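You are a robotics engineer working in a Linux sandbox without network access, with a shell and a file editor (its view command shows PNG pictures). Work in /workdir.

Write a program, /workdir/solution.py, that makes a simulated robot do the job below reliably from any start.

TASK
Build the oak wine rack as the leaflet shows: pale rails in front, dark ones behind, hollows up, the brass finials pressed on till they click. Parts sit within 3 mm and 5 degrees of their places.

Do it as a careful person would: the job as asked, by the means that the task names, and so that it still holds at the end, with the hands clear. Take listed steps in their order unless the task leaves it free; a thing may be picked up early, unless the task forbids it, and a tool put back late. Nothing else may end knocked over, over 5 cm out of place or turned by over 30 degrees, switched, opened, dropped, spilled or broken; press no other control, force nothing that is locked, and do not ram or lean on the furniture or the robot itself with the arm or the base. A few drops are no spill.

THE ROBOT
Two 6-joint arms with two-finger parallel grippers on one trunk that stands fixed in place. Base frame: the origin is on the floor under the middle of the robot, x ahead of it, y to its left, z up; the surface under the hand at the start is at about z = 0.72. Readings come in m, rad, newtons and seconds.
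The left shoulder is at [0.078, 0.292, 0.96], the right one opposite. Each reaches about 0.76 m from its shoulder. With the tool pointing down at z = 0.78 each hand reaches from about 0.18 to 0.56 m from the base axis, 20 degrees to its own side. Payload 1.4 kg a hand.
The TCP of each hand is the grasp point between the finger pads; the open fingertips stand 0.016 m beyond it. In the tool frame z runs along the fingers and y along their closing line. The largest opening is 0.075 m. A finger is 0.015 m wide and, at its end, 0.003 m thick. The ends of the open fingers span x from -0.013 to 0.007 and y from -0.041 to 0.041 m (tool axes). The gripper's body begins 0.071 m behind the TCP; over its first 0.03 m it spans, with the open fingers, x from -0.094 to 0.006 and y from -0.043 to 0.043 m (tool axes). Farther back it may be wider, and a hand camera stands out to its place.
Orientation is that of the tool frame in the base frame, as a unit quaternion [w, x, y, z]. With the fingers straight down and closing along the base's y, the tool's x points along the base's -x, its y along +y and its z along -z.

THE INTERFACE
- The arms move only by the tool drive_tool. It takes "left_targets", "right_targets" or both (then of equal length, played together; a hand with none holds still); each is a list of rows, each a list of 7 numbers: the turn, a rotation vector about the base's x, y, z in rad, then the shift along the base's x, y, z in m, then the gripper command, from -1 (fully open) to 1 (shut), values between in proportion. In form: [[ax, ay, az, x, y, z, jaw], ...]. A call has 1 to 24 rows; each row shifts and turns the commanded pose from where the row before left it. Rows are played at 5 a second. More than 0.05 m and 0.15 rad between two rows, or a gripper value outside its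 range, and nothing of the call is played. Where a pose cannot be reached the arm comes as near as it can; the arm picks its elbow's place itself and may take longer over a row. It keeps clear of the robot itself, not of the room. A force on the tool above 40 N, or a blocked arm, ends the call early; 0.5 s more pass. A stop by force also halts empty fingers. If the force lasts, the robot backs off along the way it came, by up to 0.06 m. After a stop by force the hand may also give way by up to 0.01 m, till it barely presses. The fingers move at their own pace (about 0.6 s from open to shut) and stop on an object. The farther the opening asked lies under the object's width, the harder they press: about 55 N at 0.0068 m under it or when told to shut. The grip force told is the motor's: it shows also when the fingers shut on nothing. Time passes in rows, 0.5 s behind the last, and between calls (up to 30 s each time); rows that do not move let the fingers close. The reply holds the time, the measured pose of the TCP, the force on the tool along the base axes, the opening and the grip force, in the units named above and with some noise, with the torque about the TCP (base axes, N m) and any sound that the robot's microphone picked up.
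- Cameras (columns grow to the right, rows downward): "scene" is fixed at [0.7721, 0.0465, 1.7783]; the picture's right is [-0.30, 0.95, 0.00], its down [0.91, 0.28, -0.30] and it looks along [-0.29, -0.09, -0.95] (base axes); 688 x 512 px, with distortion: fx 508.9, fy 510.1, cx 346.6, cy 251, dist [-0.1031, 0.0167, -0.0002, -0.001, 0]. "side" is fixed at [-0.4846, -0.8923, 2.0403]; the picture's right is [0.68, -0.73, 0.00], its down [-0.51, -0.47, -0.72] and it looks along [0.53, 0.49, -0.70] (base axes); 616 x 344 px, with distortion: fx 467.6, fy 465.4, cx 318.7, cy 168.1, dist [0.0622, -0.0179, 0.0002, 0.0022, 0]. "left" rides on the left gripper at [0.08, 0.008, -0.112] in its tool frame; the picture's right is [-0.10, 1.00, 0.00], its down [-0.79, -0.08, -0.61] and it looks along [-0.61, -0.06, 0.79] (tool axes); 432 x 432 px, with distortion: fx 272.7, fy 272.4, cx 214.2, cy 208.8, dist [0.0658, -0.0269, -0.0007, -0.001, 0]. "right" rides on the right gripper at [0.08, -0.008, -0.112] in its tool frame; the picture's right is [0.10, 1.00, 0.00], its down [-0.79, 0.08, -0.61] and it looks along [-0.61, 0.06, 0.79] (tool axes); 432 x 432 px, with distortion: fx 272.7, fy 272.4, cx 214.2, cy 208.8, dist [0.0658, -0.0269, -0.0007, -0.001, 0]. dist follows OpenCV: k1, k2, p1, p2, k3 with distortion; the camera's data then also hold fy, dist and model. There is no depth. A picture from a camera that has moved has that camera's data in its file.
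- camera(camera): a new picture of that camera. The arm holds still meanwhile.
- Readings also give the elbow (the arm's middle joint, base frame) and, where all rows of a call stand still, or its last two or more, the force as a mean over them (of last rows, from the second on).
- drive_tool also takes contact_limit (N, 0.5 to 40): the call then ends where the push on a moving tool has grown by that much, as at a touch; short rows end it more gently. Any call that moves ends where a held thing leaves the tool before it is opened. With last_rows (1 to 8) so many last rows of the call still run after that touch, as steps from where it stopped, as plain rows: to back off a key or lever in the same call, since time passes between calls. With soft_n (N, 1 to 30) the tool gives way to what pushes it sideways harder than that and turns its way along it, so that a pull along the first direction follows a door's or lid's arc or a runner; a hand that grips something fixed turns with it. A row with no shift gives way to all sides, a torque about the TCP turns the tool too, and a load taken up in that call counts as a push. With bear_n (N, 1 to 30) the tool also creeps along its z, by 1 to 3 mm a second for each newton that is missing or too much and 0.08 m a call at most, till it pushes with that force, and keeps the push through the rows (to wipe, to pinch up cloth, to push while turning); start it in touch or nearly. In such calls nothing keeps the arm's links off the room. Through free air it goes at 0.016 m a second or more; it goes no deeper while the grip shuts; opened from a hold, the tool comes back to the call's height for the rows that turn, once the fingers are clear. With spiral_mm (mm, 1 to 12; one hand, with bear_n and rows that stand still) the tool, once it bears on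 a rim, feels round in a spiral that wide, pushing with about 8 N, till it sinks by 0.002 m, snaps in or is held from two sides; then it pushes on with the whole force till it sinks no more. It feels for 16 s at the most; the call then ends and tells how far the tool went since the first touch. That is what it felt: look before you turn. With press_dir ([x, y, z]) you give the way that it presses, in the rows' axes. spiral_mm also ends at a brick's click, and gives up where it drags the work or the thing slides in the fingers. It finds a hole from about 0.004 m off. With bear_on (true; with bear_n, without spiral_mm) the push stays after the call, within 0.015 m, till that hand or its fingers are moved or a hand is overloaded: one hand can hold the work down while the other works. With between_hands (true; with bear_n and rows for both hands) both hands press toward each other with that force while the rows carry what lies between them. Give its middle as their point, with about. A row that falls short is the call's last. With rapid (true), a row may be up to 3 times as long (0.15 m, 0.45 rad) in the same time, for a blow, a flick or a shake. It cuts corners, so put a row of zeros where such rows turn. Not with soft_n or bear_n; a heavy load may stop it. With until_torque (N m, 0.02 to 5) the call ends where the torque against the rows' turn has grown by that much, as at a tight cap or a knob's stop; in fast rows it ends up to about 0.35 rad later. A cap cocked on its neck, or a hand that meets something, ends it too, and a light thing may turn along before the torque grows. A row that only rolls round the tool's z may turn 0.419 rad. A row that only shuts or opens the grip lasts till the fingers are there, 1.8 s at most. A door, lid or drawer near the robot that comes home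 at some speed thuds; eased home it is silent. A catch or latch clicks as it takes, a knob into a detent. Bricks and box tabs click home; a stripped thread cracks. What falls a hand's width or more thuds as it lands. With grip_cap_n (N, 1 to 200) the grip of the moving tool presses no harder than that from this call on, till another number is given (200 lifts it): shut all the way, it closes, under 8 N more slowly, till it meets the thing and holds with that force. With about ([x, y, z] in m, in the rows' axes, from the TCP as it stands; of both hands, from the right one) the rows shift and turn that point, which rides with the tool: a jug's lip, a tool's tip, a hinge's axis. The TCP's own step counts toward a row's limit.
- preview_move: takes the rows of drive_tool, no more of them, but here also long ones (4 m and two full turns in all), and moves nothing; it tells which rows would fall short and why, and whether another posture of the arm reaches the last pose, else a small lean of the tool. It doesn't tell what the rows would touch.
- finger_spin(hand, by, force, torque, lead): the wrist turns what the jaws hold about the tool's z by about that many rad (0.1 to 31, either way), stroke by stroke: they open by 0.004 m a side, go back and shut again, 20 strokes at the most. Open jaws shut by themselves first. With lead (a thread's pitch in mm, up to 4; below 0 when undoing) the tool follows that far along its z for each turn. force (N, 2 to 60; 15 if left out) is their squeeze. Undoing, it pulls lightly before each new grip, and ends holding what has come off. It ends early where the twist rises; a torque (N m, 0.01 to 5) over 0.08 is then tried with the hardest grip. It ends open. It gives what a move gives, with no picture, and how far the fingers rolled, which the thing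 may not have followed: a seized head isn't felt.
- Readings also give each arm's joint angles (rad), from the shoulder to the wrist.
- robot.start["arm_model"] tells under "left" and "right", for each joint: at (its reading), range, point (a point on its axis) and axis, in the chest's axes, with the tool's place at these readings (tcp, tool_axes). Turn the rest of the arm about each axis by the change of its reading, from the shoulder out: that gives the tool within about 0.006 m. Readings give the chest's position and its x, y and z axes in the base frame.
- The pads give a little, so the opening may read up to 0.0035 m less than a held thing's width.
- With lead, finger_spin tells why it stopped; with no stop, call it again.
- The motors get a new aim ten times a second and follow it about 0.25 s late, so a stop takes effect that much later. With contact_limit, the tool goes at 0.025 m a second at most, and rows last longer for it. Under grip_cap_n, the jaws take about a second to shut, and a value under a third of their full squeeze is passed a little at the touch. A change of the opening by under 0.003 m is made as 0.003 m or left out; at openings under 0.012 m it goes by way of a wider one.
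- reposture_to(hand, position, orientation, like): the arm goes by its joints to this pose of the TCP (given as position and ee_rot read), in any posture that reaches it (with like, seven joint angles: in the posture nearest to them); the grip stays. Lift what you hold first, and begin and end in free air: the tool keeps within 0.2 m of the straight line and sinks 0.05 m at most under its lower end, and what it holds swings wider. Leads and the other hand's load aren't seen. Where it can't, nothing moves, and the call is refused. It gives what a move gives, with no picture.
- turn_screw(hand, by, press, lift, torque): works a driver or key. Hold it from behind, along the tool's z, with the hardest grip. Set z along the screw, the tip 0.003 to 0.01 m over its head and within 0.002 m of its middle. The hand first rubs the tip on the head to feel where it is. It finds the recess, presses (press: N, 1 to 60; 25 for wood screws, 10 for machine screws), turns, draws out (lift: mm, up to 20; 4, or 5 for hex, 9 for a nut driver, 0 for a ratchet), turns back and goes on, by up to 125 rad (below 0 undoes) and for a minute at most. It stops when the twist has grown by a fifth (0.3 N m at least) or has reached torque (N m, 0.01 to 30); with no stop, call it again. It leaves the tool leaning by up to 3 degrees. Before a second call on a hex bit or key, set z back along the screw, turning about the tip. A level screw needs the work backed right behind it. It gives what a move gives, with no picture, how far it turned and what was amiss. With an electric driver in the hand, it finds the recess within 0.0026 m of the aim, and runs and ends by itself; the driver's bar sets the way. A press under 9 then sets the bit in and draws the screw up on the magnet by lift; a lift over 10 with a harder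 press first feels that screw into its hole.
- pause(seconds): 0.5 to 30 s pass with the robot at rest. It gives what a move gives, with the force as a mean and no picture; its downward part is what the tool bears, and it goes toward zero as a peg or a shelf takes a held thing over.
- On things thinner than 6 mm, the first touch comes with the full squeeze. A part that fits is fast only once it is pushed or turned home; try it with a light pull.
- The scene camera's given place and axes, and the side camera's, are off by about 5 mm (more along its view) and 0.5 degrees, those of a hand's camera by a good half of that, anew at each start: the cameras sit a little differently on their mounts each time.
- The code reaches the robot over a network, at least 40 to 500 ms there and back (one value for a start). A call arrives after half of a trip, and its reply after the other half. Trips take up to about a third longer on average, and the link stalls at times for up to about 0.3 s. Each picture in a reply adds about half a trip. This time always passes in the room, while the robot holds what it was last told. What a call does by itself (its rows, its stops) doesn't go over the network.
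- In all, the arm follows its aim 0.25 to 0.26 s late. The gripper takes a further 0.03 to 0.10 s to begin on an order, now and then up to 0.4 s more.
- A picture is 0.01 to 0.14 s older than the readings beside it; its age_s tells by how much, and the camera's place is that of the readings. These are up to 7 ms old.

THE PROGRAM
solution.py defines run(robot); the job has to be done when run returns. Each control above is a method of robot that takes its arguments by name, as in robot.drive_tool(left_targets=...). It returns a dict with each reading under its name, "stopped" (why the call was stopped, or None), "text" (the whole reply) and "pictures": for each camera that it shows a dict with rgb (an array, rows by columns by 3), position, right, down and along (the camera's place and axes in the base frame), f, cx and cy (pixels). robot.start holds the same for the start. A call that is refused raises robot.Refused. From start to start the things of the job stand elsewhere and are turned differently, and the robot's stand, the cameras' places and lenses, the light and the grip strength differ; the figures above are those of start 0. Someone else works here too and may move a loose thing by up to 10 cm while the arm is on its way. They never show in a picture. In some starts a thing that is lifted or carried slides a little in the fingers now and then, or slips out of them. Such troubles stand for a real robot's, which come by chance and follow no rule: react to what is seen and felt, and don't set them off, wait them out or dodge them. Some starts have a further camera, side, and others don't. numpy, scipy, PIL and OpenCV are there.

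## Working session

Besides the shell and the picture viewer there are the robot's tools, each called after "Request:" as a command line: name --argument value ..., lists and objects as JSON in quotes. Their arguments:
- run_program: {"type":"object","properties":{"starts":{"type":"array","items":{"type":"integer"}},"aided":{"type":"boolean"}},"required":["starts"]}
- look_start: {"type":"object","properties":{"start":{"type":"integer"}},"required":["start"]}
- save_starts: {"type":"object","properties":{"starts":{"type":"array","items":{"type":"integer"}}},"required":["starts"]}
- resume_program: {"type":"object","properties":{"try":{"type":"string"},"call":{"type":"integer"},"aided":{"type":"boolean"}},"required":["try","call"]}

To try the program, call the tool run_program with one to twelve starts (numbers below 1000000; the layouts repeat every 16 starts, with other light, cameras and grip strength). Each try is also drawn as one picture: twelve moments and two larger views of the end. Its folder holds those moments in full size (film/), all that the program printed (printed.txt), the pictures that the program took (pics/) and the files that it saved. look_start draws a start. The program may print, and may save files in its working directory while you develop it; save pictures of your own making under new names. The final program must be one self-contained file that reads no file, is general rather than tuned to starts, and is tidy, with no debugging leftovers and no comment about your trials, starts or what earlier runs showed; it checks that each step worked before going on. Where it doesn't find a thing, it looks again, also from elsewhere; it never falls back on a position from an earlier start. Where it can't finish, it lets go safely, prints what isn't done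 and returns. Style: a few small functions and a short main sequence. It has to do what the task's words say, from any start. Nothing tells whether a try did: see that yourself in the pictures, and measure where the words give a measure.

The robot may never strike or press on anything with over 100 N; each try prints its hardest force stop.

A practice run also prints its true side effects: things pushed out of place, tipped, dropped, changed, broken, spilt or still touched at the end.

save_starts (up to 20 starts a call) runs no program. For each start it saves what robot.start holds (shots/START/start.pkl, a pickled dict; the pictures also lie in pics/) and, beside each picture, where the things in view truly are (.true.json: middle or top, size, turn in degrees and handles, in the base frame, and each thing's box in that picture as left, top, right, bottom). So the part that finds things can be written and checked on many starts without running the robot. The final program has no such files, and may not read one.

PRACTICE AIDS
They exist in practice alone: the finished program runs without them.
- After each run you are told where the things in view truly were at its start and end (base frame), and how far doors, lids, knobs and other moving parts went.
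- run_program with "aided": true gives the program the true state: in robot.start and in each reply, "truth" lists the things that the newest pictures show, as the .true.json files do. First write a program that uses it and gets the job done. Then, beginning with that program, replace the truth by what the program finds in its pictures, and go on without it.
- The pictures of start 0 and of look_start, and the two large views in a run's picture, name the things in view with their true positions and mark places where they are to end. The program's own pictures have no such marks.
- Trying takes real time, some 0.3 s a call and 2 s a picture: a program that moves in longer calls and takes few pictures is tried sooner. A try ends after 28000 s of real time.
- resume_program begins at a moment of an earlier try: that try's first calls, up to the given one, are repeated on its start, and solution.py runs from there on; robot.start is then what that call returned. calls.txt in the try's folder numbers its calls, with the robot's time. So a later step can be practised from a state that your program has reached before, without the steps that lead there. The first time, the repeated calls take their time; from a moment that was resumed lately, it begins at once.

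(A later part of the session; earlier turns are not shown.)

```bash
cd /workdir && cat src/h_rig.py src/h_search.py
```

```text
# ---------------------------------------------------------------- both arms and the cameras

TABLE = 0.72
WORKPLACE = np.array([0.5, 0, TABLE + 18 * MM])
RESTING = spread([2 * MM, 2 * MM, 0], [0, 0, 0.02])
CREEPING = spread([0.2 * MM, 0.1 * MM, 0.2 * MM], np.array([0.1, 0.3, 0.1]) * DEG)
SLIPPING = spread([2 * MM, 0.2 * MM, 2 * MM], np.array([0.5, 3, 0.5]) * DEG)
REACH = np.array([1.0, 1.0, 0.8, 0.5, 0.4, 0.3])


class Trouble(Exception):
    """A step did not go as planned; that may put a part's place in doubt."""

    def __init__(self, why, part=None):
        super().__init__(why)
        self.part = part


class Impasse(Exception):
    """The job cannot go on."""


def apart(a, b):
    """The distance between joint angles, each weighted by how much of the arm it moves."""
    return np.linalg.norm((a - b) * REACH, axis=-1)


def between(a, b, step):
    """Rows of joint angles from a to b."""
    return np.linspace(a, b, int(apart(a, b) / step) + 2)


def find_path(start, goal, free, random):
    """Joint waypoints from start to goal whose legs are all free, by growing a tree from each end."""
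    if free(start, goal):
        return [start, goal]
    trees = [[[start]], [[goal]]]
    for k in range(400):
        grown, other = trees[k % 2], trees[1 - k % 2]
        wish = start + (goal - start) * random.uniform(-0.1, 1.1)
        wish += random.normal(size=6) * (0.1 + k / 400) / REACH ** 0.5
        wish = np.clip(wish, LIMITS[0] + 0.15, LIMITS[1] - 0.15)
        branch = min(grown, key=lambda path: apart(path[-1], wish))
        tip = branch[-1] + (wish - branch[-1]) * min(1, random.uniform(0.1, 0.6) / apart(branch[-1], wish))
        if free(branch[-1], tip):
            grown.append(branch + [tip])
            partner = min(other, key=lambda path: apart(path[-1], tip))
            if free(partner[-1], tip):
                return shorten((grown[-1] + partner[::-1])[::-1 if k % 2 else 1], free)
    return None


def shorten(path, free):
    """The path without the waypoints that can be skipped."""
    if len(path) < 3:
        return path
    onward = next((k for k in range(len(path) - 1, 1, -1) if free(path[0], path[k])), 1)
    return [path[0]] + shorten(path[onward:], free)


def improve(path, free, hazard, random):
    """Bend a joint path bit by bit so that it stays free and gathers less hazard on its way."""
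    def cost(*points):
        return sum(apart(a, b) * hazard(np.linspace(a, b, 9)[1::2]).mean() for a, b in zip(points, points[1:]))

    for longest, size in ((1.0, 0.25), (0.4, 0.12), (0.25, 0.06)):
        path = [point for a, b in zip(path, path[1:]) for point in between(a, b, longest)[:-1]] + path[-1:]
        for k in random.permutation(list(range(1, len(path) - 1)) * 40):
            a, old, b = path[k - 1:k + 2]
            new = old + ((a + b) / 2 - old) * random.uniform() ** 2 + random.normal(size=6) * size * random.uniform()
            if margin(new) > 0.1 and cost(a, new, b) < cost(a, old, b) and free(a, new) and free(new, b):
                path[k] = new
    return path


def paced(path, speed):
    """A joint path cut into rows that start and end gently."""
    fine = np.vstack([between(a, b, 0.004) for a, b in zip(path, path[1:])])
    tools = link_poses(fine)[6]
    shifts = np.linalg.norm(np.diff(tools[:, :3, 3], axis=0), axis=1)
    turns = Rotation.from_matrix(tools[1:, :3, :3] @ tools[:-1, :3, :3].transpose(0, 2, 1)).magnitude()
    gone = np.r_[0, np.cumsum(np.maximum(shifts, turns / 3))]
    count = int(1.3 * gone[-1] / (0.2 * speed)) + 1
    share = np.arange(1, count + 1) / count
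    share -= 0.3 * np.sin(2 * np.pi * share) / (2 * np.pi)
    return np.stack([np.interp(share * gone[-1], gone, column) for column in fine.T], 1)


class Rig:
    """The robot with all that it believes about itself and the kit."""

    def __init__(self, robot):
        self.robot, self.belief, self.random = robot, Belief(32), np.random.default_rng(0)
        self.arms = [Arm(self.belief, robot.start, side) for side in ("left", "right")]
        self.overhead = Frame(self.belief, View(robot.start["pictures"]["scene"]).pose, spread(6 * MM, 0.6 * DEG))
        chest = pose(robot.start["chest position"])
        self.fixtures = [Thing("stand", STAND, chest), Thing("stand", STAND, chest, berth=0.01, as_read=True)]
        self.base = Frame(self.belief, pose(-Z), np.zeros((6, 6)), None, "base", BASE)
        self.lost = [Frame(self.belief, pose(), RESTING, None, kind, SHAPES[kind])
                     for kind, count in COUNTS.items() for _ in range(count)]
        self.parts, self.unchecked, self.records, self.seats = [], [], [], rack_seats()
        self.reply, self.snapped = robot.start, False

    def other(self, arm):
        return self.arms[arm is self.arms[0]]

    def obstacles(self, arm=None, but=()):
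        """All that an arm must keep clear of; with no arm given, all but the arms."""
        carriers = (None, self.other(arm)) if arm else (None,)
        parts = [part for part in self.parts if part not in but and part.carrier in carriers]
        things = [Thing(part.kind, part.shape, part.pose) for part in [self.base] + parts]
        return things + self.fixtures + (self.other(arm).bulk() if arm else [])

    def known(self):
        return [Thing(part.kind, part.shape, part.pose) for part in [self.base] + self.parts]

    def loose(self, kind=None):
        """The known parts that are neither held nor fitted."""
        fitted = [seat.part for seat in self.seats]
        return [part for part in self.parts if part not in fitted and not part.carrier and kind in (None, part.kind)]

    def lose(self, part):
        self.parts.remove(part)
        self.unchecked = [other for other in self.unchecked if other is not part]
        self.lost.append(part)
        part.reset(part.pose, RESTING)

    def order(self, control, **arguments):
        """Make a move and take in its readings; returns why it ended early, if it did."""
        try:
            reply = self.reply = control(**arguments)
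        except self.robot.Refused as refusal:
            return str(refusal)
        self.snapped |= "snap" in str(reply.get("heard"))
        for arm in self.arms:
            arm.read(read_pose(reply, arm.side), arm.angles(reply[arm.side + "_joint angles"]), 0.0007)
            arm.opening = reply[arm.side + "_gripper_width"]
        return reply["stopped"] or next((name for name in reply if "out of reach" in name), None)

    def drive(self, arm, aims, opening=None, rest=2, rapid=False):
        """Aim at rows of joint angles, then rest for some rows."""
        arm.asked = arm.asked if opening is None else opening
        commands = [np.clip(aim + arm.brace(aim), LIMITS[0] + 0.002, LIMITS[1] - 0.002) for aim in aims]
        tools = link_poses(np.vstack([arm.command] + commands + commands[-1:] * rest))[6]
        rows = []
        for a, b in zip(tools, tools[1:]):
            shift, angle = np.split(gap(b, a), 2)
            count = int(max(np.linalg.norm(shift) / 0.049, np.linalg.norm(angle) / 0.148) / (3 if rapid else 1)) + 1
            rows += [[*(angle / count).tolist(), *(shift / count).tolist(), max(1 - arm.asked / 0.0375, -1.0)]] * count
        for k in range(0, len(rows), 24):
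            if why := self.order(self.robot.drive_tool, **{arm.side + "_targets": rows[k:k + 24]}, rapid=rapid):
                self.anchor(arm)
                raise Trouble(why)
        arm.aim, arm.command = aims[-1], commands[-1]

    def follow(self, arm, path, speed, opening=None):
        """Go along joint waypoints, leading each joint by what its friction holds it back."""
        rows, lead, aims = paced([arm.q, *path], speed), np.clip(arm.aim - arm.q, -2.5 * LAG, 2.5 * LAG), []
        for a, b in zip(np.vstack([arm.q, rows]), rows):
            lead = lead + (arm.lag(np.sign(b - a)) - lead) * np.clip(np.abs(b - a) / 0.003, 0, 1)
            aims.append(b + lead)
        self.drive(arm, aims, opening)

    def slide(self, arm, goal, speed=0.06, free=True):
        """Go in a straight line to a true pose of the tool."""
        tool, before = arm.pose, arm.q
        path = arm.joints_for(np.array([nudge(tool, share * gap(goal, tool)) for share in np.linspace(0.2, 1, 5)]))
        if margin(path).min() < 0:
            raise Trouble("out of reach")
        self.follow(arm, path, speed)
        if free:
            arm.learn_lags(before)

    def step(self, arm, change, free=True):
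        """Turn some joints a little, and leave the others stuck."""
        lead, lag, before = arm.aim - arm.q, arm.lag(np.sign(change)), arm.q
        self.drive(arm, [arm.aim + change + np.where(lag * lead >= 0.6 * lag ** 2, 0, 0.9 * lag - lead)])
        if free:
            arm.learn_lags(before)

    def settle(self, arm, errors, tolerance):
        """Shrink errors, given with their slopes by the joints, by the few joints whose jerks cost least."""
        for _ in range(10):
            error, J = errors()
            if np.linalg.norm(error) < tolerance or arm.strained():
                break
            plans = []
            for used in itertools.product((0, 1), repeat=6):
                change = np.linalg.solve((J * used).T @ (J * used) + 0.03 ** 2 * np.eye(6), (J * used).T @ error)
                jerks = J * used * JERK * np.where(change * (arm.aim - arm.q) > 0, 1, 1.5)
                plans.append((((error - J @ change) ** 2).sum() + (jerks ** 2).sum(), change))
            cost, change = min(plans, key=lambda plan: plan[0])
            if cost > 0.85 * error @ error:
                break
            self.step(arm, np.where(np.abs(change) > 1e-6, change, 0))
        return np.linalg.norm(errors()[0])

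    def settle_at(self, arm, goal, tolerance=0.0018):
        weights = np.repeat([1, 0.06], 3)

        def errors():
            return gap(goal, arm.pose) * weights, arm.jacobian(arm.pose[:3, 3]) * weights[:, None]

        return self.settle(arm, errors, tolerance)

    def anchor(self, arm):
        """Command the arm by an absolute pose, so that its command is known again."""
        q = np.clip(arm.q, LIMITS[0] + 0.02, LIMITS[1] - 0.02)
        tool = arm.foot @ link_poses(q)[6, 0]
        quaternion = np.roll(Rotation.from_matrix(tool[:3, :3]).as_quat(), 1)
        self.order(self.robot.reposture_to, hand=arm.side, position=tool[:3, 3].tolist(),
                   orientation=quaternion.tolist(), like=list(self.reply[arm.side + "_joint angles"]))
        arm.aim = arm.command = q

    def hazard(self, shape, poses):
        """How bad a fall would be from each pose: high up, near the mat's edge, into the rack, onto what can tip."""
        to_base, points = inv(self.base.pose), spine(shape, 0.08)
        points = carry(to_base @ poses, points).reshape(len(poses), -1, 3)
        level = points[..., :2]
        outside = np.linalg.norm(np.maximum(np.abs(level - [-0.03, 0]) - [0.1, 0.28], 0), axis=2)
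        inside = np.clip(([0.1, 0.15] - np.abs(level)).min(2) / 0.04, 0, 1) * (points.shape[1] < 3)
        tippy = [apply(to_base, part.pose[:3, 3])[:2] for part in self.loose() if part.kind in ("post", "finial")]
        crowded = sum(np.exp(-((level - spot) ** 2).sum(2) / 0.05 ** 2) for spot in tippy)
        return ((0.5 + points[..., 2] / 0.1) * (1 + outside / 0.05 + inside + crowded)).mean(1)

    def plan(self, arm, goal, opening):
        """Joint waypoints that keep the arm and its load clear of everything, and the load low over the mat."""
        things, ends, load = self.obstacles(arm), np.array([arm.q, goal]), arm.held
        rooms = np.array([arm.room(end, opening, things, load) for end in ends]) - 0.002

        def free(growth, a, b):
            rows = between(a, b, 0.03)
            spare = (rooms + growth * apart(rows[:, None], ends)).min(1, keepdims=True)
            ample = 0.015 + growth / 8 * (1 + len(arm.shunned))
            return arm.room(rows, opening, things, load, np.minimum(spare, ample)) > 0

        def hazard(rows):
            return self.hazard(load.shape, arm.links(rows)[6] @ load.local)

        for clear in (functools.partial(free, growth) for growth in (0.1, 0.03, 0)):
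            if path := find_path(arm.q, goal, clear, self.random):
                return improve(path, clear, hazard, self.random) if load else path
        raise Trouble("no free way")

    def travel(self, arm, goal, opening=None):
        """Go to joint angles, gently with a load."""
        if margin(goal) < 0:
            raise Trouble("out of reach")
        path = self.plan(arm, goal, max(arm.opening, opening or 0))
        arm.lags = (arm.lags + LAG) / 2
        self.follow(arm, path[1:], 0.1 if arm.held else 0.18, opening)
        if arm.strained():
            raise Trouble(f"the {arm.side} arm is held back")

    def view(self, name):
        """A new picture, with what the robot covers in it masked."""
        view = View(self.robot.camera(camera=name)["pictures"][name], self.overhead)
        for arm in self.arms:
            if arm.side == name:
                arm.read(view.pose @ inv(arm.mount), arm.q, 0.0002)
                view.camera = arm.camera
        view.pose = view.camera.pose
        view.blot(view.free, [thing for arm in self.arms for thing in arm.body()[-1 if arm.side == name else 0:]])
        return view

    def look(self, names, watched=()):
        """Take pictures and correct the belief by them; returns the edges that were sought."""
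        return self.study([self.view(name) for name in names], watched)

    def study(self, views, watched=()):
        for part in watched:
            part.loosen(CREEPING if part.carrier else RESTING / 100)
        cameras = [view.camera for view in views]
        doubts = [(arm.drift, np.diag(DRIFT ** 2)) for arm in self.arms if arm.camera in cameras]
        doubts += [(part.slot, SLIPPING if part.carrier else RESTING) for part in watched]
        return best_fit(self.belief, views, [self.base] + self.parts, watched, doubts, 4 if watched else 8)

    def find_fingers(self, arm, picture):
        """Learn how a hand's camera sits from where it shows the fingers."""
        view = View(picture, arm.camera)
        fit(self.belief, [view], lambda view, _: FingerEdges(view, arm), (20, 14, 10, 7, 5, 3, 2, 2, 2))
# ---------------------------------------------------------------- finding things

CELL = 3 * MM
GRID = np.moveaxis(np.mgrid[-0.4:0.4:CELL, -0.7:0.7:CELL, 0:1][..., 0], 0, -1)
TO_TINT = np.array([[1 / 3, 1 / 3, 1 / 3], [1, -1, 0], [0, 1, -1]], np.float32)
TINTS = {"grey": [(1.0, 0.0, 0.0), (0.3, 0.02, 0.02)], "green": [(0.64, -0.068, 0.24), (0.22, 0.02, 0.07)],
         "pale": [(1.15, 0.178, 0.192), (0.34, 0.028, 0.03)], "dark": [(0.57, 0.209, 0.169), (0.23, 0.045, 0.05)],
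         "oak": [(0.68, 0.281, 0.307), (0.24, 0.045, 0.05)], "brass": [(0.76, 0.171, 0.425), (0.35, 0.05, 0.11)]}
RAIL_RESTS = {0: [0], 90: [0, 180], 180: [0]}
RESTS = {"dark rail": RAIL_RESTS, "pale rail": RAIL_RESTS, "post": {0: [0], 90: [0, 180]}, "tie": {0: [0], 90: [0]},
         "finial": {0: [0], 90: range(0, 360, 45), 180: [0]}}
ROLLS = {"dark rail": range(0, 360, 45), "pale rail": range(0, 360, 45), "tie": range(0, 180, 30)}


def off_mat(points):
    """How far points in the base's frame lie beyond the mat's edge."""
    return (np.abs(points[..., :2] + [0.045, 0]) - [0.165, 0.374]).max(-1)


def density(tint, usual, deviation):
    return (1 + (((tint - usual) / deviation) ** 2).sum(-1) / 8) ** -5.5 / np.prod(deviation)


def likenesses(view, base):
    """How likely each pixel has each colour of the kit; the mat tells the light's tint, the table the background."""
    eye, shown = apply(inv(base.pose), view.pose[:3, 3]), view.free > 0
    rays = view.rays(np.argwhere(view.free >= 0)[:, ::-1] * 1.0).reshape(view.rgb.shape) @ base.pose[:3, :3]
    outside = off_mat(eye + rays * eye[2] / np.maximum(-rays[..., 2:], 0.01))
    rgb = cv2.GaussianBlur(view.rgb.astype(np.float32), (0, 0), 0.7)
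    mat = np.vstack([rgb[shown & (outside < 0)], PALETTE["grey"]])
    warmth = (mat[:, 0] - mat[:, 2]) / (mat.mean(1) + 30)
    tint = rgb / np.median(mat[warmth < np.percentile(warmth, 12) + 0.05], 0) @ TO_TINT.T
    table = np.vstack([tint[shown & (0.02 < outside) & (outside < 0.12)], TINTS["grey"][0]])
    usual = np.median(table, 0)
    background = density(tint, usual, np.median(np.abs(table - usual), 0) + (0.1, 0.02, 0.02)) * (outside > 0)
    densities = {colour: density(tint, *TINTS[colour]) for colour in TINTS}
    total = sum(densities.values()) + background + 10
    return {colour: (share / total).astype(np.float32) for colour, share in densities.items()}


class Record(View):
    """A view that is kept for the search, with its camera fixed where it was."""

    def __init__(self, view, base):
        vars(self).update(vars(view), camera=self, likeness=likenesses(view, base), clue=None)
        self.free = cv2.erode(view.free, np.ones((9, 9)))

    def motion(self):
        return 0

    def seek(self, shape, known):
        """Mark the pixels that may show an unknown thing of this shape's colour, and those that can tell at all."""
        colour = shape.solids[0].colour
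        telling = np.pad(self.blot(self.free.astype(np.float32), known, colour)[1:-1, 1:-1], 1)
        self.clue = np.dstack([self.likeness[colour] * telling, telling])

    def sharpness(self, shape, T):
        """How large and how fully it would show a shape."""
        points = apply(T, spine(shape, 0.01))
        return self.shows(self.project(points)).mean() ** 2 / np.linalg.norm(points.mean(0) - self.pose[:3, 3])


def scan(view, likeness, points, yaws, around, width):
    """Poses near a place at which the points, turned by some yaw, lie on patches of that width; the best first."""
    cells = GRID + around

    @functools.lru_cache(None)
    def layer(height):
        pixels = view.project(cells.reshape(-1, 3) + Z * height)
        image = view.sample(likeness, pixels.reshape(*cells.shape[:2], 2))
        image *= view.shows(pixels, 0).reshape(image.shape)
        return cv2.GaussianBlur(image, (0, 0), 1.7) - cv2.GaussianBlur(image, (0, 0), width / CELL)

    scores = np.array([sum(np.roll(layer(round(z, 3)), (-round(x / CELL), -round(y / CELL)), (0, 1))
                           for x, y, z in points @ turn(Z * yaw).T) for yaw in yaws]) / len(points)
    best = scores.max(0)
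    peaks = np.argwhere((best >= cv2.dilate(best, np.ones((11, 11)))) & (best > 0.1))
    peaks = peaks[np.argsort(-best[tuple(peaks.T)])]
    return [pose(cells[i, j], turn(Z * yaws[scores[:, i, j].argmax()])) for i, j in peaks]


def find_base(rig, view):
    """Find the base board by its colour and fit the mat round it; it then fixes the frame for all else."""
    red, green, blue = np.moveaxis(view.rgb.astype(np.float32), 2, 0)
    greenness = np.clip(20 * (green - np.maximum(red, blue)) / (green + 30), 0, 1)
    points = np.array(list(itertools.product(np.linspace(-92, 92, 9), np.linspace(-117, 117, 11), [16]))) * MM
    for T in scan(view, greenness, points, np.arange(-60, 61, 2) * DEG, WORKPLACE, 0.15)[:3]:
        rig.base.reset(T, spread([5 * MM, 5 * MM, 0], [0, 0, 1.5 * DEG]))
        if (support(best_fit(rig.belief, [view], [rig.base], doubts=[(rig.base.slot, RESTING)])) or 0) > 0.55:
            rig.belief.fix(rig.base.slot)
            return True
    return False


def at_rest(shape, tilt):
    """The pose of a shape that lies on level ground with its middle over the origin, tipped about its x."""
    T = pose(R=turn(X * tilt * DEG)) @ pose(-shape.bounds.mean(0))
    return raised(T, -apply(T, shape.bounds)[:, 2].min())


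def floor_under(rig, shape, T):
    """The height of the highest of table, mat and board under a shape."""
    points = apply(T, spine(shape, 0.004)) * [1, 1, 0] + 2 * Z
    return max(2 - min(cast([rig.base], point, -Z[None])[0][0] for point in points), rig.base.pose[2, 3] - 0.018)


def within_reach(rig, T):
    """Whether a place lies over the table, near enough for a hand."""
    far = min(np.linalg.norm(T[:3, 3] - arm.foot[:3, 3]) for arm in rig.arms)
    return far < 0.75 and apply(inv(rig.base.pose), T[:3, 3])[0] > -0.245


def plausible(rig, shape, T):
    """Whether a part could lie there: within reach, on something and not in it."""
    room = clearance(rig.known(), apply(T, shape.skin))
    touching = min(room, apply(T, shape.skin)[:, 2].min() - rig.base.pose[2, 3] + 0.018)
    inside = min(room, clearance(rig.known(), apply(T, spine(shape, 0.01)), 0.003)) < -0.005
    return within_reach(rig, T) and abs(touching) < 0.01 and not inside


def patches(rig, record, kind, count):
    """Rough poses in which a part would cover unexplained patches of its colour."""
    shape, eye, origin, found = SHAPES[kind], record.pose[:3, 3], rig.base.pose[:3, 3], []
    for tilt in (0, 90) if kind == "post" else (0,):
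        points = apply(at_rest(shape, tilt), spine(shape, 0.022))
        yaws = np.arange(0, np.pi, CELL / (np.abs(points[:, :2]).max() + 0.001))
        peaks = (T @ at_rest(shape, tilt) for T in scan(record, record.clue[..., 0], points, yaws, origin, 0.02))
        for T in itertools.islice((T for T in peaks if within_reach(rig, T)), count):
            rise = floor_under(rig, shape, T) - origin[2]
            found.append(pose((eye - T[:3, 3]) * rise / (eye[2] - T[2, 3])) @ T)
    return found


def fullness(records, shape, poses):
    """For each pose, how much of the shape would lie on its colour, as far as the pictures can tell."""
    points = carry(poses, shape.skin[::len(shape.skin) // 40 + 1])
    clues = sum(record.sample(record.clue, record.project(points).reshape(len(poses), -1, 2)) for record in records)
    return clues[..., 0].mean(1) / (clues[..., 1].mean(1) + 0.5)


def resting_ways(rig, kind, T):
    """The poses in which a part can rest on level ground at about this place."""
    shape = SHAPES[kind]
    x, y, _ = apply(T, shape.bounds.mean(0))
    ground = pose([x, y, floor_under(rig, shape, T)], turn(Z * np.arctan2(T[1, 0], T[0, 0])))
    return [ground @ pose(R=turn(Z * yaw * DEG)) @ at_rest(shape, tilt)
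            for tilt, yaws in RESTS[kind].items() for yaw in yaws]


def leaning_ways(rig, kind, T):
    """Poses round this one, at any height and slant, in which a part would match its colour in all pictures."""
    shape, poses = SHAPES[kind], T[None]
    sight, swing = unit(rig.records[-1].pose[:3, 3] - T[:3, 3]), 0.04 / np.abs(shape.bounds).max()
    for size in (1, 0.7, 0.5, 0.3, 0.2, 0.1, 0.05):
        noise, more = rig.random.normal(size=(1200, 7)) * size, poses[np.arange(1200) % len(poses)]
        more[:, :3, 3] += 0.015 * noise[:, :3] + 0.04 * noise[:, 6:] * sight
        more[:, :3, :3] = Rotation.from_rotvec(swing * noise[:, 3:6]).as_matrix() @ more[:, :3, :3]
        poses = np.vstack([poses, more[more[:, 2, 3] > TABLE - 0.01]])
        poses = poses[np.argsort(-fullness(best_records(rig, shape, poses[0], 5), shape, poses))[:20]]
    middle = pose(shape.bounds.mean(0))
    return [poses[0] @ middle @ pose(R=turn(X * roll * DEG)) @ inv(middle) for roll in ROLLS.get(kind, (0, 180))]


def best_records(rig, shape, T, count):
    return sorted(rig.records, key=lambda record: -record.sharpness(shape, T))[:count]


def fit_alone(part, views, known):
    """Fit one part among the known things; returns how well its edges agree."""
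    edges = fit(part.belief, views, lambda view, _: Edges(view, [part], 2, known), (7, 4, 2.5, 2))
    weights = [np.where(e.shading, 0.5, 1) * min(1, 60 / (len(e.shading) + 1)) for e in edges]
    return sum(e.hits() @ weight for e, weight in zip(edges, weights)) / (sum(map(np.sum, weights)) + 4)


@dataclass
class Finding:
    pose: np.ndarray
    doubt: np.ndarray
    agreement: float
    score: float


def try_pose(rig, kind, T, resting):
    """Fit a part to the best pictures from a guessed pose; the likelier ways to lie score a little higher."""
    shape = SHAPES[kind]
    swing = min(0.3, 4 * MM / np.abs(shape.bounds).max())
    doubt = spread([3 * MM, 3 * MM, 0.3 * MM], [0.003, 0.003, swing])
    if not resting:
        doubt = spread(3 * MM, [0.2 if kind in ROLLS else swing, swing, swing], T[:3, :3])
    part, records = Frame(Belief(1), T, doubt, None, kind, shape), best_records(rig, shape, T, 3)
    agreement = fit_alone(part, records, rig.known())
    agreement *= min(1, fullness(records, shape, part.pose[None])[0] / 0.25)
    return Finding(part.pose, doubt, agreement, agreement + resting * (0.06 + 0.04 * (T[2, 2] > 0.9)))


def examine(rig, kind, T):
    """The best way for a part to rest at about this pose and, unless that is convincing, to lean there."""
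    found = [max((try_pose(rig, kind, way, True) for way in resting_ways(rig, kind, T)), key=score_of)]
    if found[0].agreement < 0.78 and len(rig.records) > 1:
        found.append(max((try_pose(rig, kind, way, False) for way in leaning_ways(rig, kind, T)), key=score_of))
    return found


def find_parts(rig, view, kind):
    """Settle anew where the lost parts of a kind lie, and the unchecked ones that the newest picture shows."""
    shape, newest = SHAPES[kind], rig.records[-1]
    doubted = [part for part in rig.unchecked if part.kind == kind and newest.sharpness(shape, part.pose) > 1]
    lost = [part for part in rig.lost if part.kind == kind]
    if not doubted + lost:
        return
    newest.seek(shape, rig.known())
    spots = patches(rig, newest, kind, len(lost) + 1) + [part.pose for part in doubted]
    for part in doubted:
        rig.lose(part)
    for record in rig.records:
        record.seek(shape, rig.known())
    findings = sorted((found for T in spots for found in examine(rig, kind, T)), key=score_of, reverse=True)
    fitting = (found for found in findings if found.agreement > 0.55 and plausible(rig, shape, found.pose))
    for part, found in zip(doubted + lost, fitting):
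        part.reset(found.pose, found.doubt)
        fit_alone(part, [view], rig.known())
        rig.lost.remove(part)
        rig.parts.append(part)
        if len(rig.records) < 2 or max(record.sharpness(shape, part.pose) for record in rig.records) < 2:
            rig.unchecked.append(part)
```

```bash
cd /workdir && cat src/i_plan.py src/j_skills.py
```

```text
# ---------------------------------------------------------------- choosing grips

SPARES = (0.02, 0.014, 0.008)


@dataclass(eq=False)
class Grip:
    """A way to hold a part: the tool's pose in the part's frame."""
    tool: np.ndarray
    width: float
    cost: float = 0.0
    pickable: bool = True
    spare: float = SPARES[0]

    @property
    def opening(self):
        return self.width + (self.spare if self.pickable else 0.012)


def grips_about(closing, ahead, point, width, inset=0, back=0, cost=0, pickable=True):
    """Grips that close along one line, turned about it in steps; the TCP is inset towards a face, or set back."""
    grips = []
    for angle, flip in itertools.product(np.arange(0, 360, 7.5) * DEG, (1, -1)):
        z = turn(closing * angle) @ ahead
        place = np.array(point) - inset * unit(ahead * (z @ ahead)) - back * z
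        axes = np.array([np.cross(flip * closing, z), flip * closing, z]).T
        grips.append(Grip(pose(place * MM, axes), width * MM, cost, pickable))
    return grips


def all_grips(kind, awkward):
    """The usual grips and, for parts that lie awkwardly, some shallower ones."""
    if kind == "post":
        return [grip for z, back in ((8, 0), (22, 0), (15, 10)) + ((27, 11), (0, 11), (-14, 11), (-26, 11)) * awkward
                for grip in grips_about(Y, -Z, (0, 0, z), 24, back=back, cost=back / 20)]
    if kind == "finial":
        return [grip for back, cost in ((9.5, 0), (12, 0.3))
                for grip in grips_about(Y, -Z, (0, 0, -1), 21, back=back, cost=cost)
                + grips_about(Z, X, (0, 0, -1), 28, back=back, cost=cost + 1)[:2]]
    if kind == "tie":
        return [grip for x in (0, 25, 60) for grip in grips_about(Y, -Z, (x, 0, 0), 24, 8, cost=x / 100)
                + (grips_about(Y, -Z, (x, 0, 0), 24, 14) + grips_about(Z, Y, (x, 0, 0), 8, 9)) * awkward]
    grips, slant = [], unit(Y + Z)
    for x in (0, 90) + (-90, 113, -113) * awkward:
        grips += grips_about(Y, -Z, (x, 0, 0), 24, 9 + 4 * awkward, cost=abs(x) / 200)
        grips += grips_about(Z, Y, (x, 0, 0), 24, 6 + 7 * awkward, cost=abs(x) / 200 + 0.1)
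    for x in (-90, 0, 90):
        grips += grips_about(slant, np.cross(slant, X), (x, 0, 0), 34, 5, cost=abs(x) / 200 + 0.1, pickable=False)
    return grips


def hand_room(grip, opening, thing, backs=(0, 0.02, 0.04)):
    hand = hand_points(round(opening / MM))
    tools = np.array([grip.tool @ pose(-back * Z) for back in backs])
    return clearance([thing], carry(tools, hand[:, :3]), np.tile(hand[:, 3], len(backs)))


@functools.lru_cache(None)
def grips_of(kind, spare=SPARES[0]):
    """The grips in which the hand itself stays clear of the part, opened so much wider than that."""
    part, grips = Thing(kind, SHAPES[kind]), all_grips(kind, spare < SPARES[0])
    return [replace(grip, spare=spare) for grip in grips if hand_room(grip, grip.opening, part) > 0.0055]


@functools.lru_cache(None)
def twins(kind):
    """The turns that leave a part as it was."""
    if kind in ("post", "finial"):
        return np.array([pose(R=turn(Z * angle * DEG)) for angle in range(0, 360, 15)])
    return np.array([pose(R=turn(axis * np.pi)) for axis in ((0 * Z, Z, X, Y) if kind == "tie" else (0 * Z, Z))])


def raised(T, height):
    return pose(Z * height) @ T


def backed(T, distance):
    return T @ pose(-Z * distance)


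@dataclass
class Hold:
    """An arm with a grip on a part somewhere, and how well that suits; the tool's pose is part @ twin @ grip."""
    arm: Arm
    grip: Grip
    twin: np.ndarray
    cost: float
    short: float = 0.0

    @property
    def tool(self):
        return self.twin @ self.grip.tool


def tightness(room, grip):
    least = np.interp(grip.spare, SPARES[::-1], (-0.002, 0.001, 0.0025))
    return np.inf if room < least else (max(0.012 - room, 0) / 0.012) ** 2


def holds(arm, kind, grips, place, rise, things, shorts=(0.0,)):
    """For each grip that allows it, the best way to have it on a part at place, to lift that and to back off."""
    if not grips:
        return []
    tools = place @ twins(kind) @ np.array([grip.tool for grip in grips])[:, None]
    stages = [tools, backed(tools, 0.02), backed(tools, 0.045), raised(tools, rise / 2), raised(tools, rise)]
    stages = np.stack(stages, 2)
    q = arm.joints_for(stages)
    costs, found = arm.effort(q), []
    for i, grip in enumerate(grips):
        best = Hold(arm, grip, None, np.inf)
        for k, short in itertools.product(np.argsort(costs[i]), shorts):
            cost = costs[i, k] + (0.3 + 12 * short) * bool(short)
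            if cost < best.cost - 0.03:
                rows = arm.joints_for(np.r_[raised(stages[i, k, :3], short), stages[i, k, 3:]]) if short else q[i, k]
                cost += tightness(arm.room(rows, grip.opening, things), grip)
                best = min(best, Hold(arm, grip, twins(kind)[k], cost, short), key=cost_of)
        found += [best] * bool(best.cost < np.inf)
    return sorted(found, key=cost_of)


@dataclass
class Meeting:
    """Where the giver brings a part, as joint angles, and how the other hand takes it there."""
    q: np.ndarray
    take: Hold
    cost: float


@functools.lru_cache(None)
def middle_poses():
    """Many tool poses in front of the robot."""
    random = np.random.default_rng(0)
    poses = np.tile(np.eye(4), (24000, 1, 1))
    poses[:, :3, :3] = Rotation.from_quat(random.normal(size=(len(poses), 4))).as_matrix()
    poses[:, :3, 3] = random.uniform([0.22, -0.25, TABLE + 0.08], [0.55, 0.25, TABLE + 0.42], (len(poses), 3))
    return poses


def hands_apart(grip, other):
    """Whether one hand can take a part by a grip while the other holds it."""
    jaws = Thing("jaws", jaw_shape(round(other.opening / MM)), other.tool, 0.02)
    return hand_room(grip, grip.opening, jaws) > 0.012


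def find_meeting(rig, giver, grip, kind, offers, things):
    """The best way to pass a part from this grip to one of the other arm's holds, or None."""
    taker, tools = rig.other(giver), middle_poses()
    tools = tools[margin(giver.joints_for(tools)) > 0.15]
    giving, places = giver.joints_for(np.stack([tools, backed(tools, 0.045)], 1)), tools @ inv(grip.tool)
    ease = giver.effort(giving) + 2 * (places[:, 2, 3] - TABLE) + 0.5 * (1 - np.abs(places[:, 2, 2]))
    ease += 8 * np.maximum(-0.18 - apply(inv(rig.base.pose), places[:, :3, 3])[:, 0], 0)
    takes = (Hold(taker, offer.grip, twin, offer.cost + offer.grip.cost)
             for offer in offers if offer.arm is taker for twin in twins(kind)[:4])
    options = []
    for take in itertools.islice((take for take in takes if hands_apart(Grip(take.tool, take.grip.width), grip)), 14):
        taking = taker.joints_for(np.stack([places @ take.tool, backed(places @ take.tool, 0.045)], 1))
        costs = take.cost + ease + taker.effort(taking)
        options += [(costs[k], k, taking[k], take) for k in np.argsort(costs)[:60] if costs[k] < np.inf]
    for cost, k, taking, take in sorted(options, key=first):
        if (clearance(things, apply(places[k], SHAPES[kind].skin), 0.02) > 0.01
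                and taker.room(taking, take.grip.opening, things + giver.bulk(giving[k, 0])) > 0.015
                and giver.room(giving[k], grip.opening, things + taker.bulk(taking[0])) > 0.015):
            return Meeting(giving[k, 0], take, cost + 1)
    return None
# ---------------------------------------------------------------- taking and fitting parts

PARKED = np.array([0.45, -0.07, 0.15, 1.41, -0.34, 1.31])


@dataclass(eq=False)
class Seat:
    """A place in the rack: the kind of part, the pegs that it goes over, and how deep."""
    kind: str
    pegs: list
    tier: int
    depth: float
    part: Frame = None
    done: bool = False


def rack_seats():
    """The leaflet's steps in order; within a step, the back comes first."""
    seats = []
    for tier in range(3):
        seats += [Seat("dark rail", [0, 1], tier, 42 * MM), Seat("pale rail", [2, 3], tier, 42 * MM)]
        seats += [Seat("post", [k], tier, 18 * MM) for k in range(4) if tier < 2]
    seats += [Seat("tie", [k, k + 2], 2, 18 * MM) for k in (0, 1)]
    return seats + [Seat("finial", [k], 2, 10 * MM) for k in range(4)]


def peg_tips(rig, seat):
    if seat.tier == 0:
        return apply(rig.base.pose, [np.array([*PEGS[k], 58]) * MM for k in seat.pegs])
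    posts = [s.part for k in seat.pegs for s in rig.seats if (s.kind, s.pegs, s.tier) == ("post", [k], seat.tier - 1)]
    return np.array([apply(post.pose, Z * 76 * MM) for post in posts])


def seated_pose(rig, seat):
    """Where the part belongs, going by the pegs as they stand."""
    tips, up = peg_tips(rig, seat), rig.base.pose[:3, 2]
    along = tips[0] - tips[-1] if len(tips) > 1 else rig.base.pose[:3, 0]
    across = unit(np.cross(up, along))
    middle = tips.mean(0) - up * (seat.depth + SHAPES[seat.kind].bounds[0, 2])
    return pose(middle, np.array([np.cross(across, up), across, up]).T)


def mouths(part):
    """The lower openings of a part's holes."""
    half = {"tie": 80 * MM, "pale rail": 110 * MM, "dark rail": 110 * MM}.get(part.kind, 0)
    T = part.pose
    return apply(T, [[x, 0, part.shape.bounds[0, 2] * np.sign(T[2, 2])] for x in ((-half, half) if half else (0,))])


def park(rig, arm):
    goal = PARKED * [arm.sign, 1, 1, 1, arm.sign, arm.sign]
    if np.abs(goal - arm.q).max() > 0.1:
        rig.travel(arm, goal, None if arm.held else 0.075)


def seen(rig, cameras, part):
    """Look at a part; returns whether it is about where it was thought to be, or hidden in the fingers."""
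    share = support(rig.look(cameras, [part]), part)
    return bool(part.carrier) if share is None else share > 0.35


def insist_on(rig, cameras, part):
    if not seen(rig, cameras, part):
        raise Trouble(f"the {part.kind} is not seen where it should be", part)


def grasp(rig, part, hold):
    """Shut the fingers on a part that lies between them; from then on it rides with the hand."""
    arm, grip = hold.arm, hold.grip
    rig.drive(arm, [arm.aim], grip.width + 0.002, rest=0)
    rig.drive(arm, [arm.aim], 0.0)
    if abs(arm.opening + 0.001 - grip.width) > 0.004:
        raise Trouble(f"the {part.kind} is not between the fingers")
    off = gap(inv(arm.pose) @ part.pose @ hold.twin, inv(grip.tool))
    local = nudge(inv(grip.tool), off * [1, 0, 1, not grip.pickable, 1, not grip.pickable])
    askew = np.array([0.6, 1, 0.6]) if grip.pickable else 1.5
    part.reset(local, spread([0.8 * MM, 0.4 * MM, 0.8 * MM], askew * DEG), arm)
    arm.held, arm.grip = part, grip


def close_in(rig, part, hold, cameras):
    """Bring the open fingers round a part, looking at it on the way."""
    arm = hold.arm
    for back in (0.018, 0.0):
        insist_on(rig, cameras, part)
        rig.slide(arm, backed(part.pose @ hold.tool, back))
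    if rig.settle_at(arm, part.pose @ hold.tool) > 0.005:
        raise Trouble(f"the hand does not get round the {part.kind}")


def pick(rig, part, hold):
    arm = hold.arm
    part.loosen(RESTING / 10)
    rig.travel(arm, arm.joints_for(backed(part.pose @ hold.tool, 0.045)), hold.grip.opening)
    close_in(rig, part, hold, [arm.side])
    grasp(rig, part, hold)
    rig.slide(arm, raised(arm.pose, 0.04))
    rig.look([arm.side], [part])


def hand_over(rig, giver, meeting):
    part, hold, taker = giver.held, meeting.take, meeting.take.arm
    rig.travel(giver, meeting.q)
    rig.travel(taker, taker.joints_for(backed(part.pose @ hold.tool, 0.045)), hold.grip.opening)
    close_in(rig, part, hold, [taker.side, giver.side])
    grasp(rig, part, hold)
    giver.held = None
    rig.drive(giver, [giver.aim], giver.grip.opening + 0.008)
    rig.slide(giver, backed(giver.pose, 0.045))
    rig.look([taker.side, giver.side], [part])


def sight_doubt(eyes, points, things):
    """How uncertain the points' level places stay when seen from these eyes."""
    knowledge = np.tile(np.eye(3), (len(points), 1, 1))
    for eye in eyes:
        rays, far = unit(points - eye[:3, 3]), np.linalg.norm(points - eye[:3, 3], axis=1)
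        x, y, z = (rays @ eye[:3, :3]).T
        framed = (np.abs(x) < 0.7 * z) & (y > -0.7 * z) & (y < 0.05 * z)
        shown = framed & (cast(things, eye[:3, 3], rays)[0] > far - 0.02)
        knowledge += (shown / far ** 2)[:, None, None] * (np.eye(3) - rays[:, None] * rays[:, :, None])
    return np.linalg.inv(knowledge)[:, [0, 1, 2], [0, 1, 2]].mean(0) @ [1, 1, 0.3]


def viewpoints(point):
    """Poses of a hand's camera that show a point above the fingers."""
    angles = itertools.product(range(0, 360, 15), (20, 35, 50, 65), (-70, -35, 0, 35, 70))
    sights = Rotation.from_euler("ZYX", list(angles), degrees=True).as_matrix() @ np.array([Y, Z, X]).T
    return np.array([pose(point - far * R[:, 2], R @ turn(-0.33 * X)) for far in (0.22, 0.28, 0.35) for R in sights])


def watch(rig, arm, points, bodies, eyes=()):
    """Bring a free hand to where its camera adds most to the other eyes, clear of these bodies."""
    cameras = viewpoints(points.mean(0))
    q = arm.joints_for(cameras @ inv(arm.camera.local))
    things = rig.obstacles(arm) + bodies
    costs = arm.effort(q[:, None]) * 0.03 + 0.01 * apart(q, arm.q)
    screens = [thing for thing in things if not thing.as_read] + [other.held for other in rig.arms if other.held]
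    best = (np.inf, None)
    for k in np.argsort(costs)[:150]:
        if costs[k] < best[0] and arm.room(q[k], arm.opening, things) >= 0.02:
            best = min(best, (costs[k] + sight_doubt([*eyes, cameras[k]], points, screens), k))
    if best[1] is not None:
        rig.travel(arm, q[best[1]])
    return [arm.side] * (best[1] is not None)


def aim_errors(rig, arm, seat, offset):
    """How far the holes would miss the pegs if the shoulder alone lowered them; also their height and tilt."""
    part, tips, errors, slopes = arm.held, peg_tips(rig, seat), [], []
    for mouth in mouths(part):
        J = arm.jacobian(mouth)
        miss = min(tips - mouth, key=np.linalg.norm)
        rows = np.array([[1, 0, -J[0, 1] / J[2, 1]], [0, 1, -J[1, 1] / J[2, 1]], [0, 0, 0.4]]) / np.sqrt(len(tips))
        errors.append(rows @ (miss + offset * [1, 1, 0]) + rows[2] * offset[2])
        slopes.append(rows @ J[:3])
    up = part.pose[:3, 2] * np.sign(part.pose[2, 2])
    return np.concatenate(errors + [0.04 * np.cross(up, rig.base.pose[:3, 2])[:2]]), np.vstack(slopes + [0.04 * J[3:5]])


def sunk(rig, part, seat):
    """How far each hole has come down over its peg."""
    return peg_tips(rig, seat)[:, 2].mean() - mouths(part)[:, 2]


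def astray(rig, part, seat):
    """How far the worst hole is beside its peg."""
    return np.linalg.norm((mouths(part)[:, None] - peg_tips(rig, seat))[..., :2], axis=2).min(1).max()


def engage(rig, arm, seat, twin, cameras):
    """Get the holes of the held part over the pegs' tips and a little way down."""
    part = arm.held
    for attempt in range(5):
        aside = np.r_[rig.random.normal(size=2), 0] * 0.4 * MM * (attempt > 1)
        errors = functools.partial(aim_errors, rig, arm, seat, Z * 0.004 + aside)
        rig.slide(arm, raised(seated_pose(rig, seat), seat.depth + 0.006) @ twin @ inv(part.local), 0.04)
        for _ in range(4):
            rig.look(cameras, [part])
            before = arm.aim
            if np.linalg.norm(errors()[0]) > 0.0011:
                rig.settle(arm, errors, 0.0008)
            if arm.aim is before:
                break
        if arm.strained():
            break
        arm.aim = arm.q + 0.3 * (arm.aim - arm.q)
        lever = -arm.jacobian(part.pose[:3, 3])[2, 1]
        for longest in (0.02, 0.004, 0.004, 0.004):
            if sunk(rig, part, seat).min() < 0.005:
                rig.step(arm, np.eye(6)[1] * min(0.007 - sunk(rig, part, seat).min(), longest) / lever, free=False)
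        if sunk(rig, part, seat).min() > 0.004:
            return
    raise Trouble(f"the {part.kind} does not go over its pegs")


def let_go(rig, arm, rests_at, drop):
    """Open the hand and draw it back; the part is to drop by so much."""
    part, arm.held = arm.held, None
    part.reset(rests_at, spread([0.5 * MM, 0.5 * MM, 1 * MM + drop / 10], 0.004 + drop / 3))
    rig.drive(arm, [arm.aim], arm.grip.opening)
    rig.slide(arm, backed(arm.pose, 0.045))


def place(rig, seat, hold):
    """Fit the held part over its pegs while the other hand watches."""
    arm, part = hold.arm, hold.arm.held

    def tool(height):
        return raised(seated_pose(rig, seat), height) @ hold.twin @ inv(part.local)

    rig.travel(arm, arm.joints_for(tool(seat.depth + 0.02)))
    ahead = [thing for back in (0, 0.045) for thing in arm.bulk(arm.joints_for(backed(tool(hold.short), back)))]
    points = np.vstack([peg_tips(rig, seat) + Z * z for z in (-0.008, 0.008)])
    cameras = [arm.side] + watch(rig, rig.other(arm), points, ahead, [arm.camera.pose])
    insist_on(rig, cameras + ["scene"] * (len(seat.pegs) > 1), part)
    engage(rig, arm, seat, hold.twin, cameras)
    rig.slide(arm, tool(hold.short), 0.025, free=False)
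    if not seen(rig, cameras, part) or sunk(rig, part, seat).min() < 0.004 or astray(rig, part, seat) > 0.007:
        raise Trouble(f"the {part.kind} has not gone over its pegs")
    seat.part = part
    let_go(rig, arm, seated_pose(rig, seat) @ hold.twin, seat.depth - sunk(rig, part, seat).min())
    insist_on(rig, cameras, part)


def fingertip(tool):
    """The lowest point on the end of the shut fingers, in the tool's frame."""
    return np.array([np.clip(-40 * tool[2, 0], -6.5, 6.5), 0, 16]) * MM


def pressing_pose(rig, point):
    """The arm and tool pose whose shut fingertips bear on a point from above with the least give in the joints."""
    tools = [pose(R=turn(Z * yaw * DEG) @ turn(-Y * pitch * DEG) @ turn(X * lean * DEG) @ DOWN)
             for yaw, pitch, lean in itertools.product(range(-180, 180, 10), range(-10, 80, 4), (-15, 0, 15))]
    tools, options = np.array([pose(point - apply(tool, fingertip(tool))) @ tool for tool in tools]), []
    for arm in rig.arms:
        q = arm.joints_for(np.stack([tools, raised(tools, 0.02)], 1))
        costs = 0.3 * arm.effort(q) + 0.3 * tools[:, 2, 2]
        for k in np.flatnonzero(costs < np.inf):
            give = np.linalg.norm(jacobian(arm.links(q[k, 0])[:, 0], point)[2] / STIFFNESS)
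            options.append((100 * give + costs[k], arm, tools[k]))
    for _, arm, tool in sorted(options, key=first):
        if arm.room(arm.joints_for(raised(tool, 0.012)), 0, rig.obstacles()) > 0.007:
            return arm, tool
    raise Trouble("no hand can press there")


def push_down(rig, arm, force):
    """Raise the push of the fingertips to this force and take it off again; a firm one may end as a blocked move."""
    lead = -force * arm.jacobian(apply(arm.pose, fingertip(arm.pose)))[2] / STIFFNESS
    with contextlib.suppress(Trouble):
        rig.drive(arm, [arm.aim + share * lead for share in (0.15, 0.4, 0.7, 1, 1, 1, 0.6, 0.3, 0)], rapid=True)


def press(rig, part, spot, travel, forces):
    """Push a spot on a part down with the shut fingertips, ever harder till something snaps."""
    arm, tool = pressing_pose(rig, apply(part.pose, spot))
    park(rig, rig.other(arm))
    rig.travel(arm, arm.joints_for(raised(tool, 0.02)), 0.0)
    for force in (*forces, None):
        rig.look([arm.side], [part])
        if force is None or rig.snapped:
            break
        tool = pose(apply(part.pose, spot) - apply(tool, fingertip(tool))) @ tool
        rig.slide(arm, raised(tool, 0.003))
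        rig.settle_at(arm, raised(tool, 0.003))
        rig.slide(arm, raised(tool, -travel), 0.02, free=False)
        push_down(rig, arm, force)
        rig.slide(arm, raised(tool, 0.02))
        part.loosen(spread([0, 0, travel], travel / 0.5))


def drive_home(rig, seat):
    """Press a finial till it snaps, and any other part where it sits high."""
    part = seat.part
    heights = seat.depth - sunk(rig, part, seat)
    if seat.kind == "finial":
        if not rig.snapped:
            press(rig, part, Z * 13.3 * MM, 0.002, (19, 25, 31, 37))
        if not rig.snapped:
            raise Trouble("the finial does not click", part)
        seat.done = True
    elif heights.max() > 0.0025:
        inboard = 0.8 * apply(inv(part.pose), mouths(part)[heights.argmax()])[0]
        press(rig, part, [inboard, 0, part.shape.bounds[-1, 2] * np.sign(part.pose[2, 2])], heights.max(), (8,))
    else:
        seat.done = True
```

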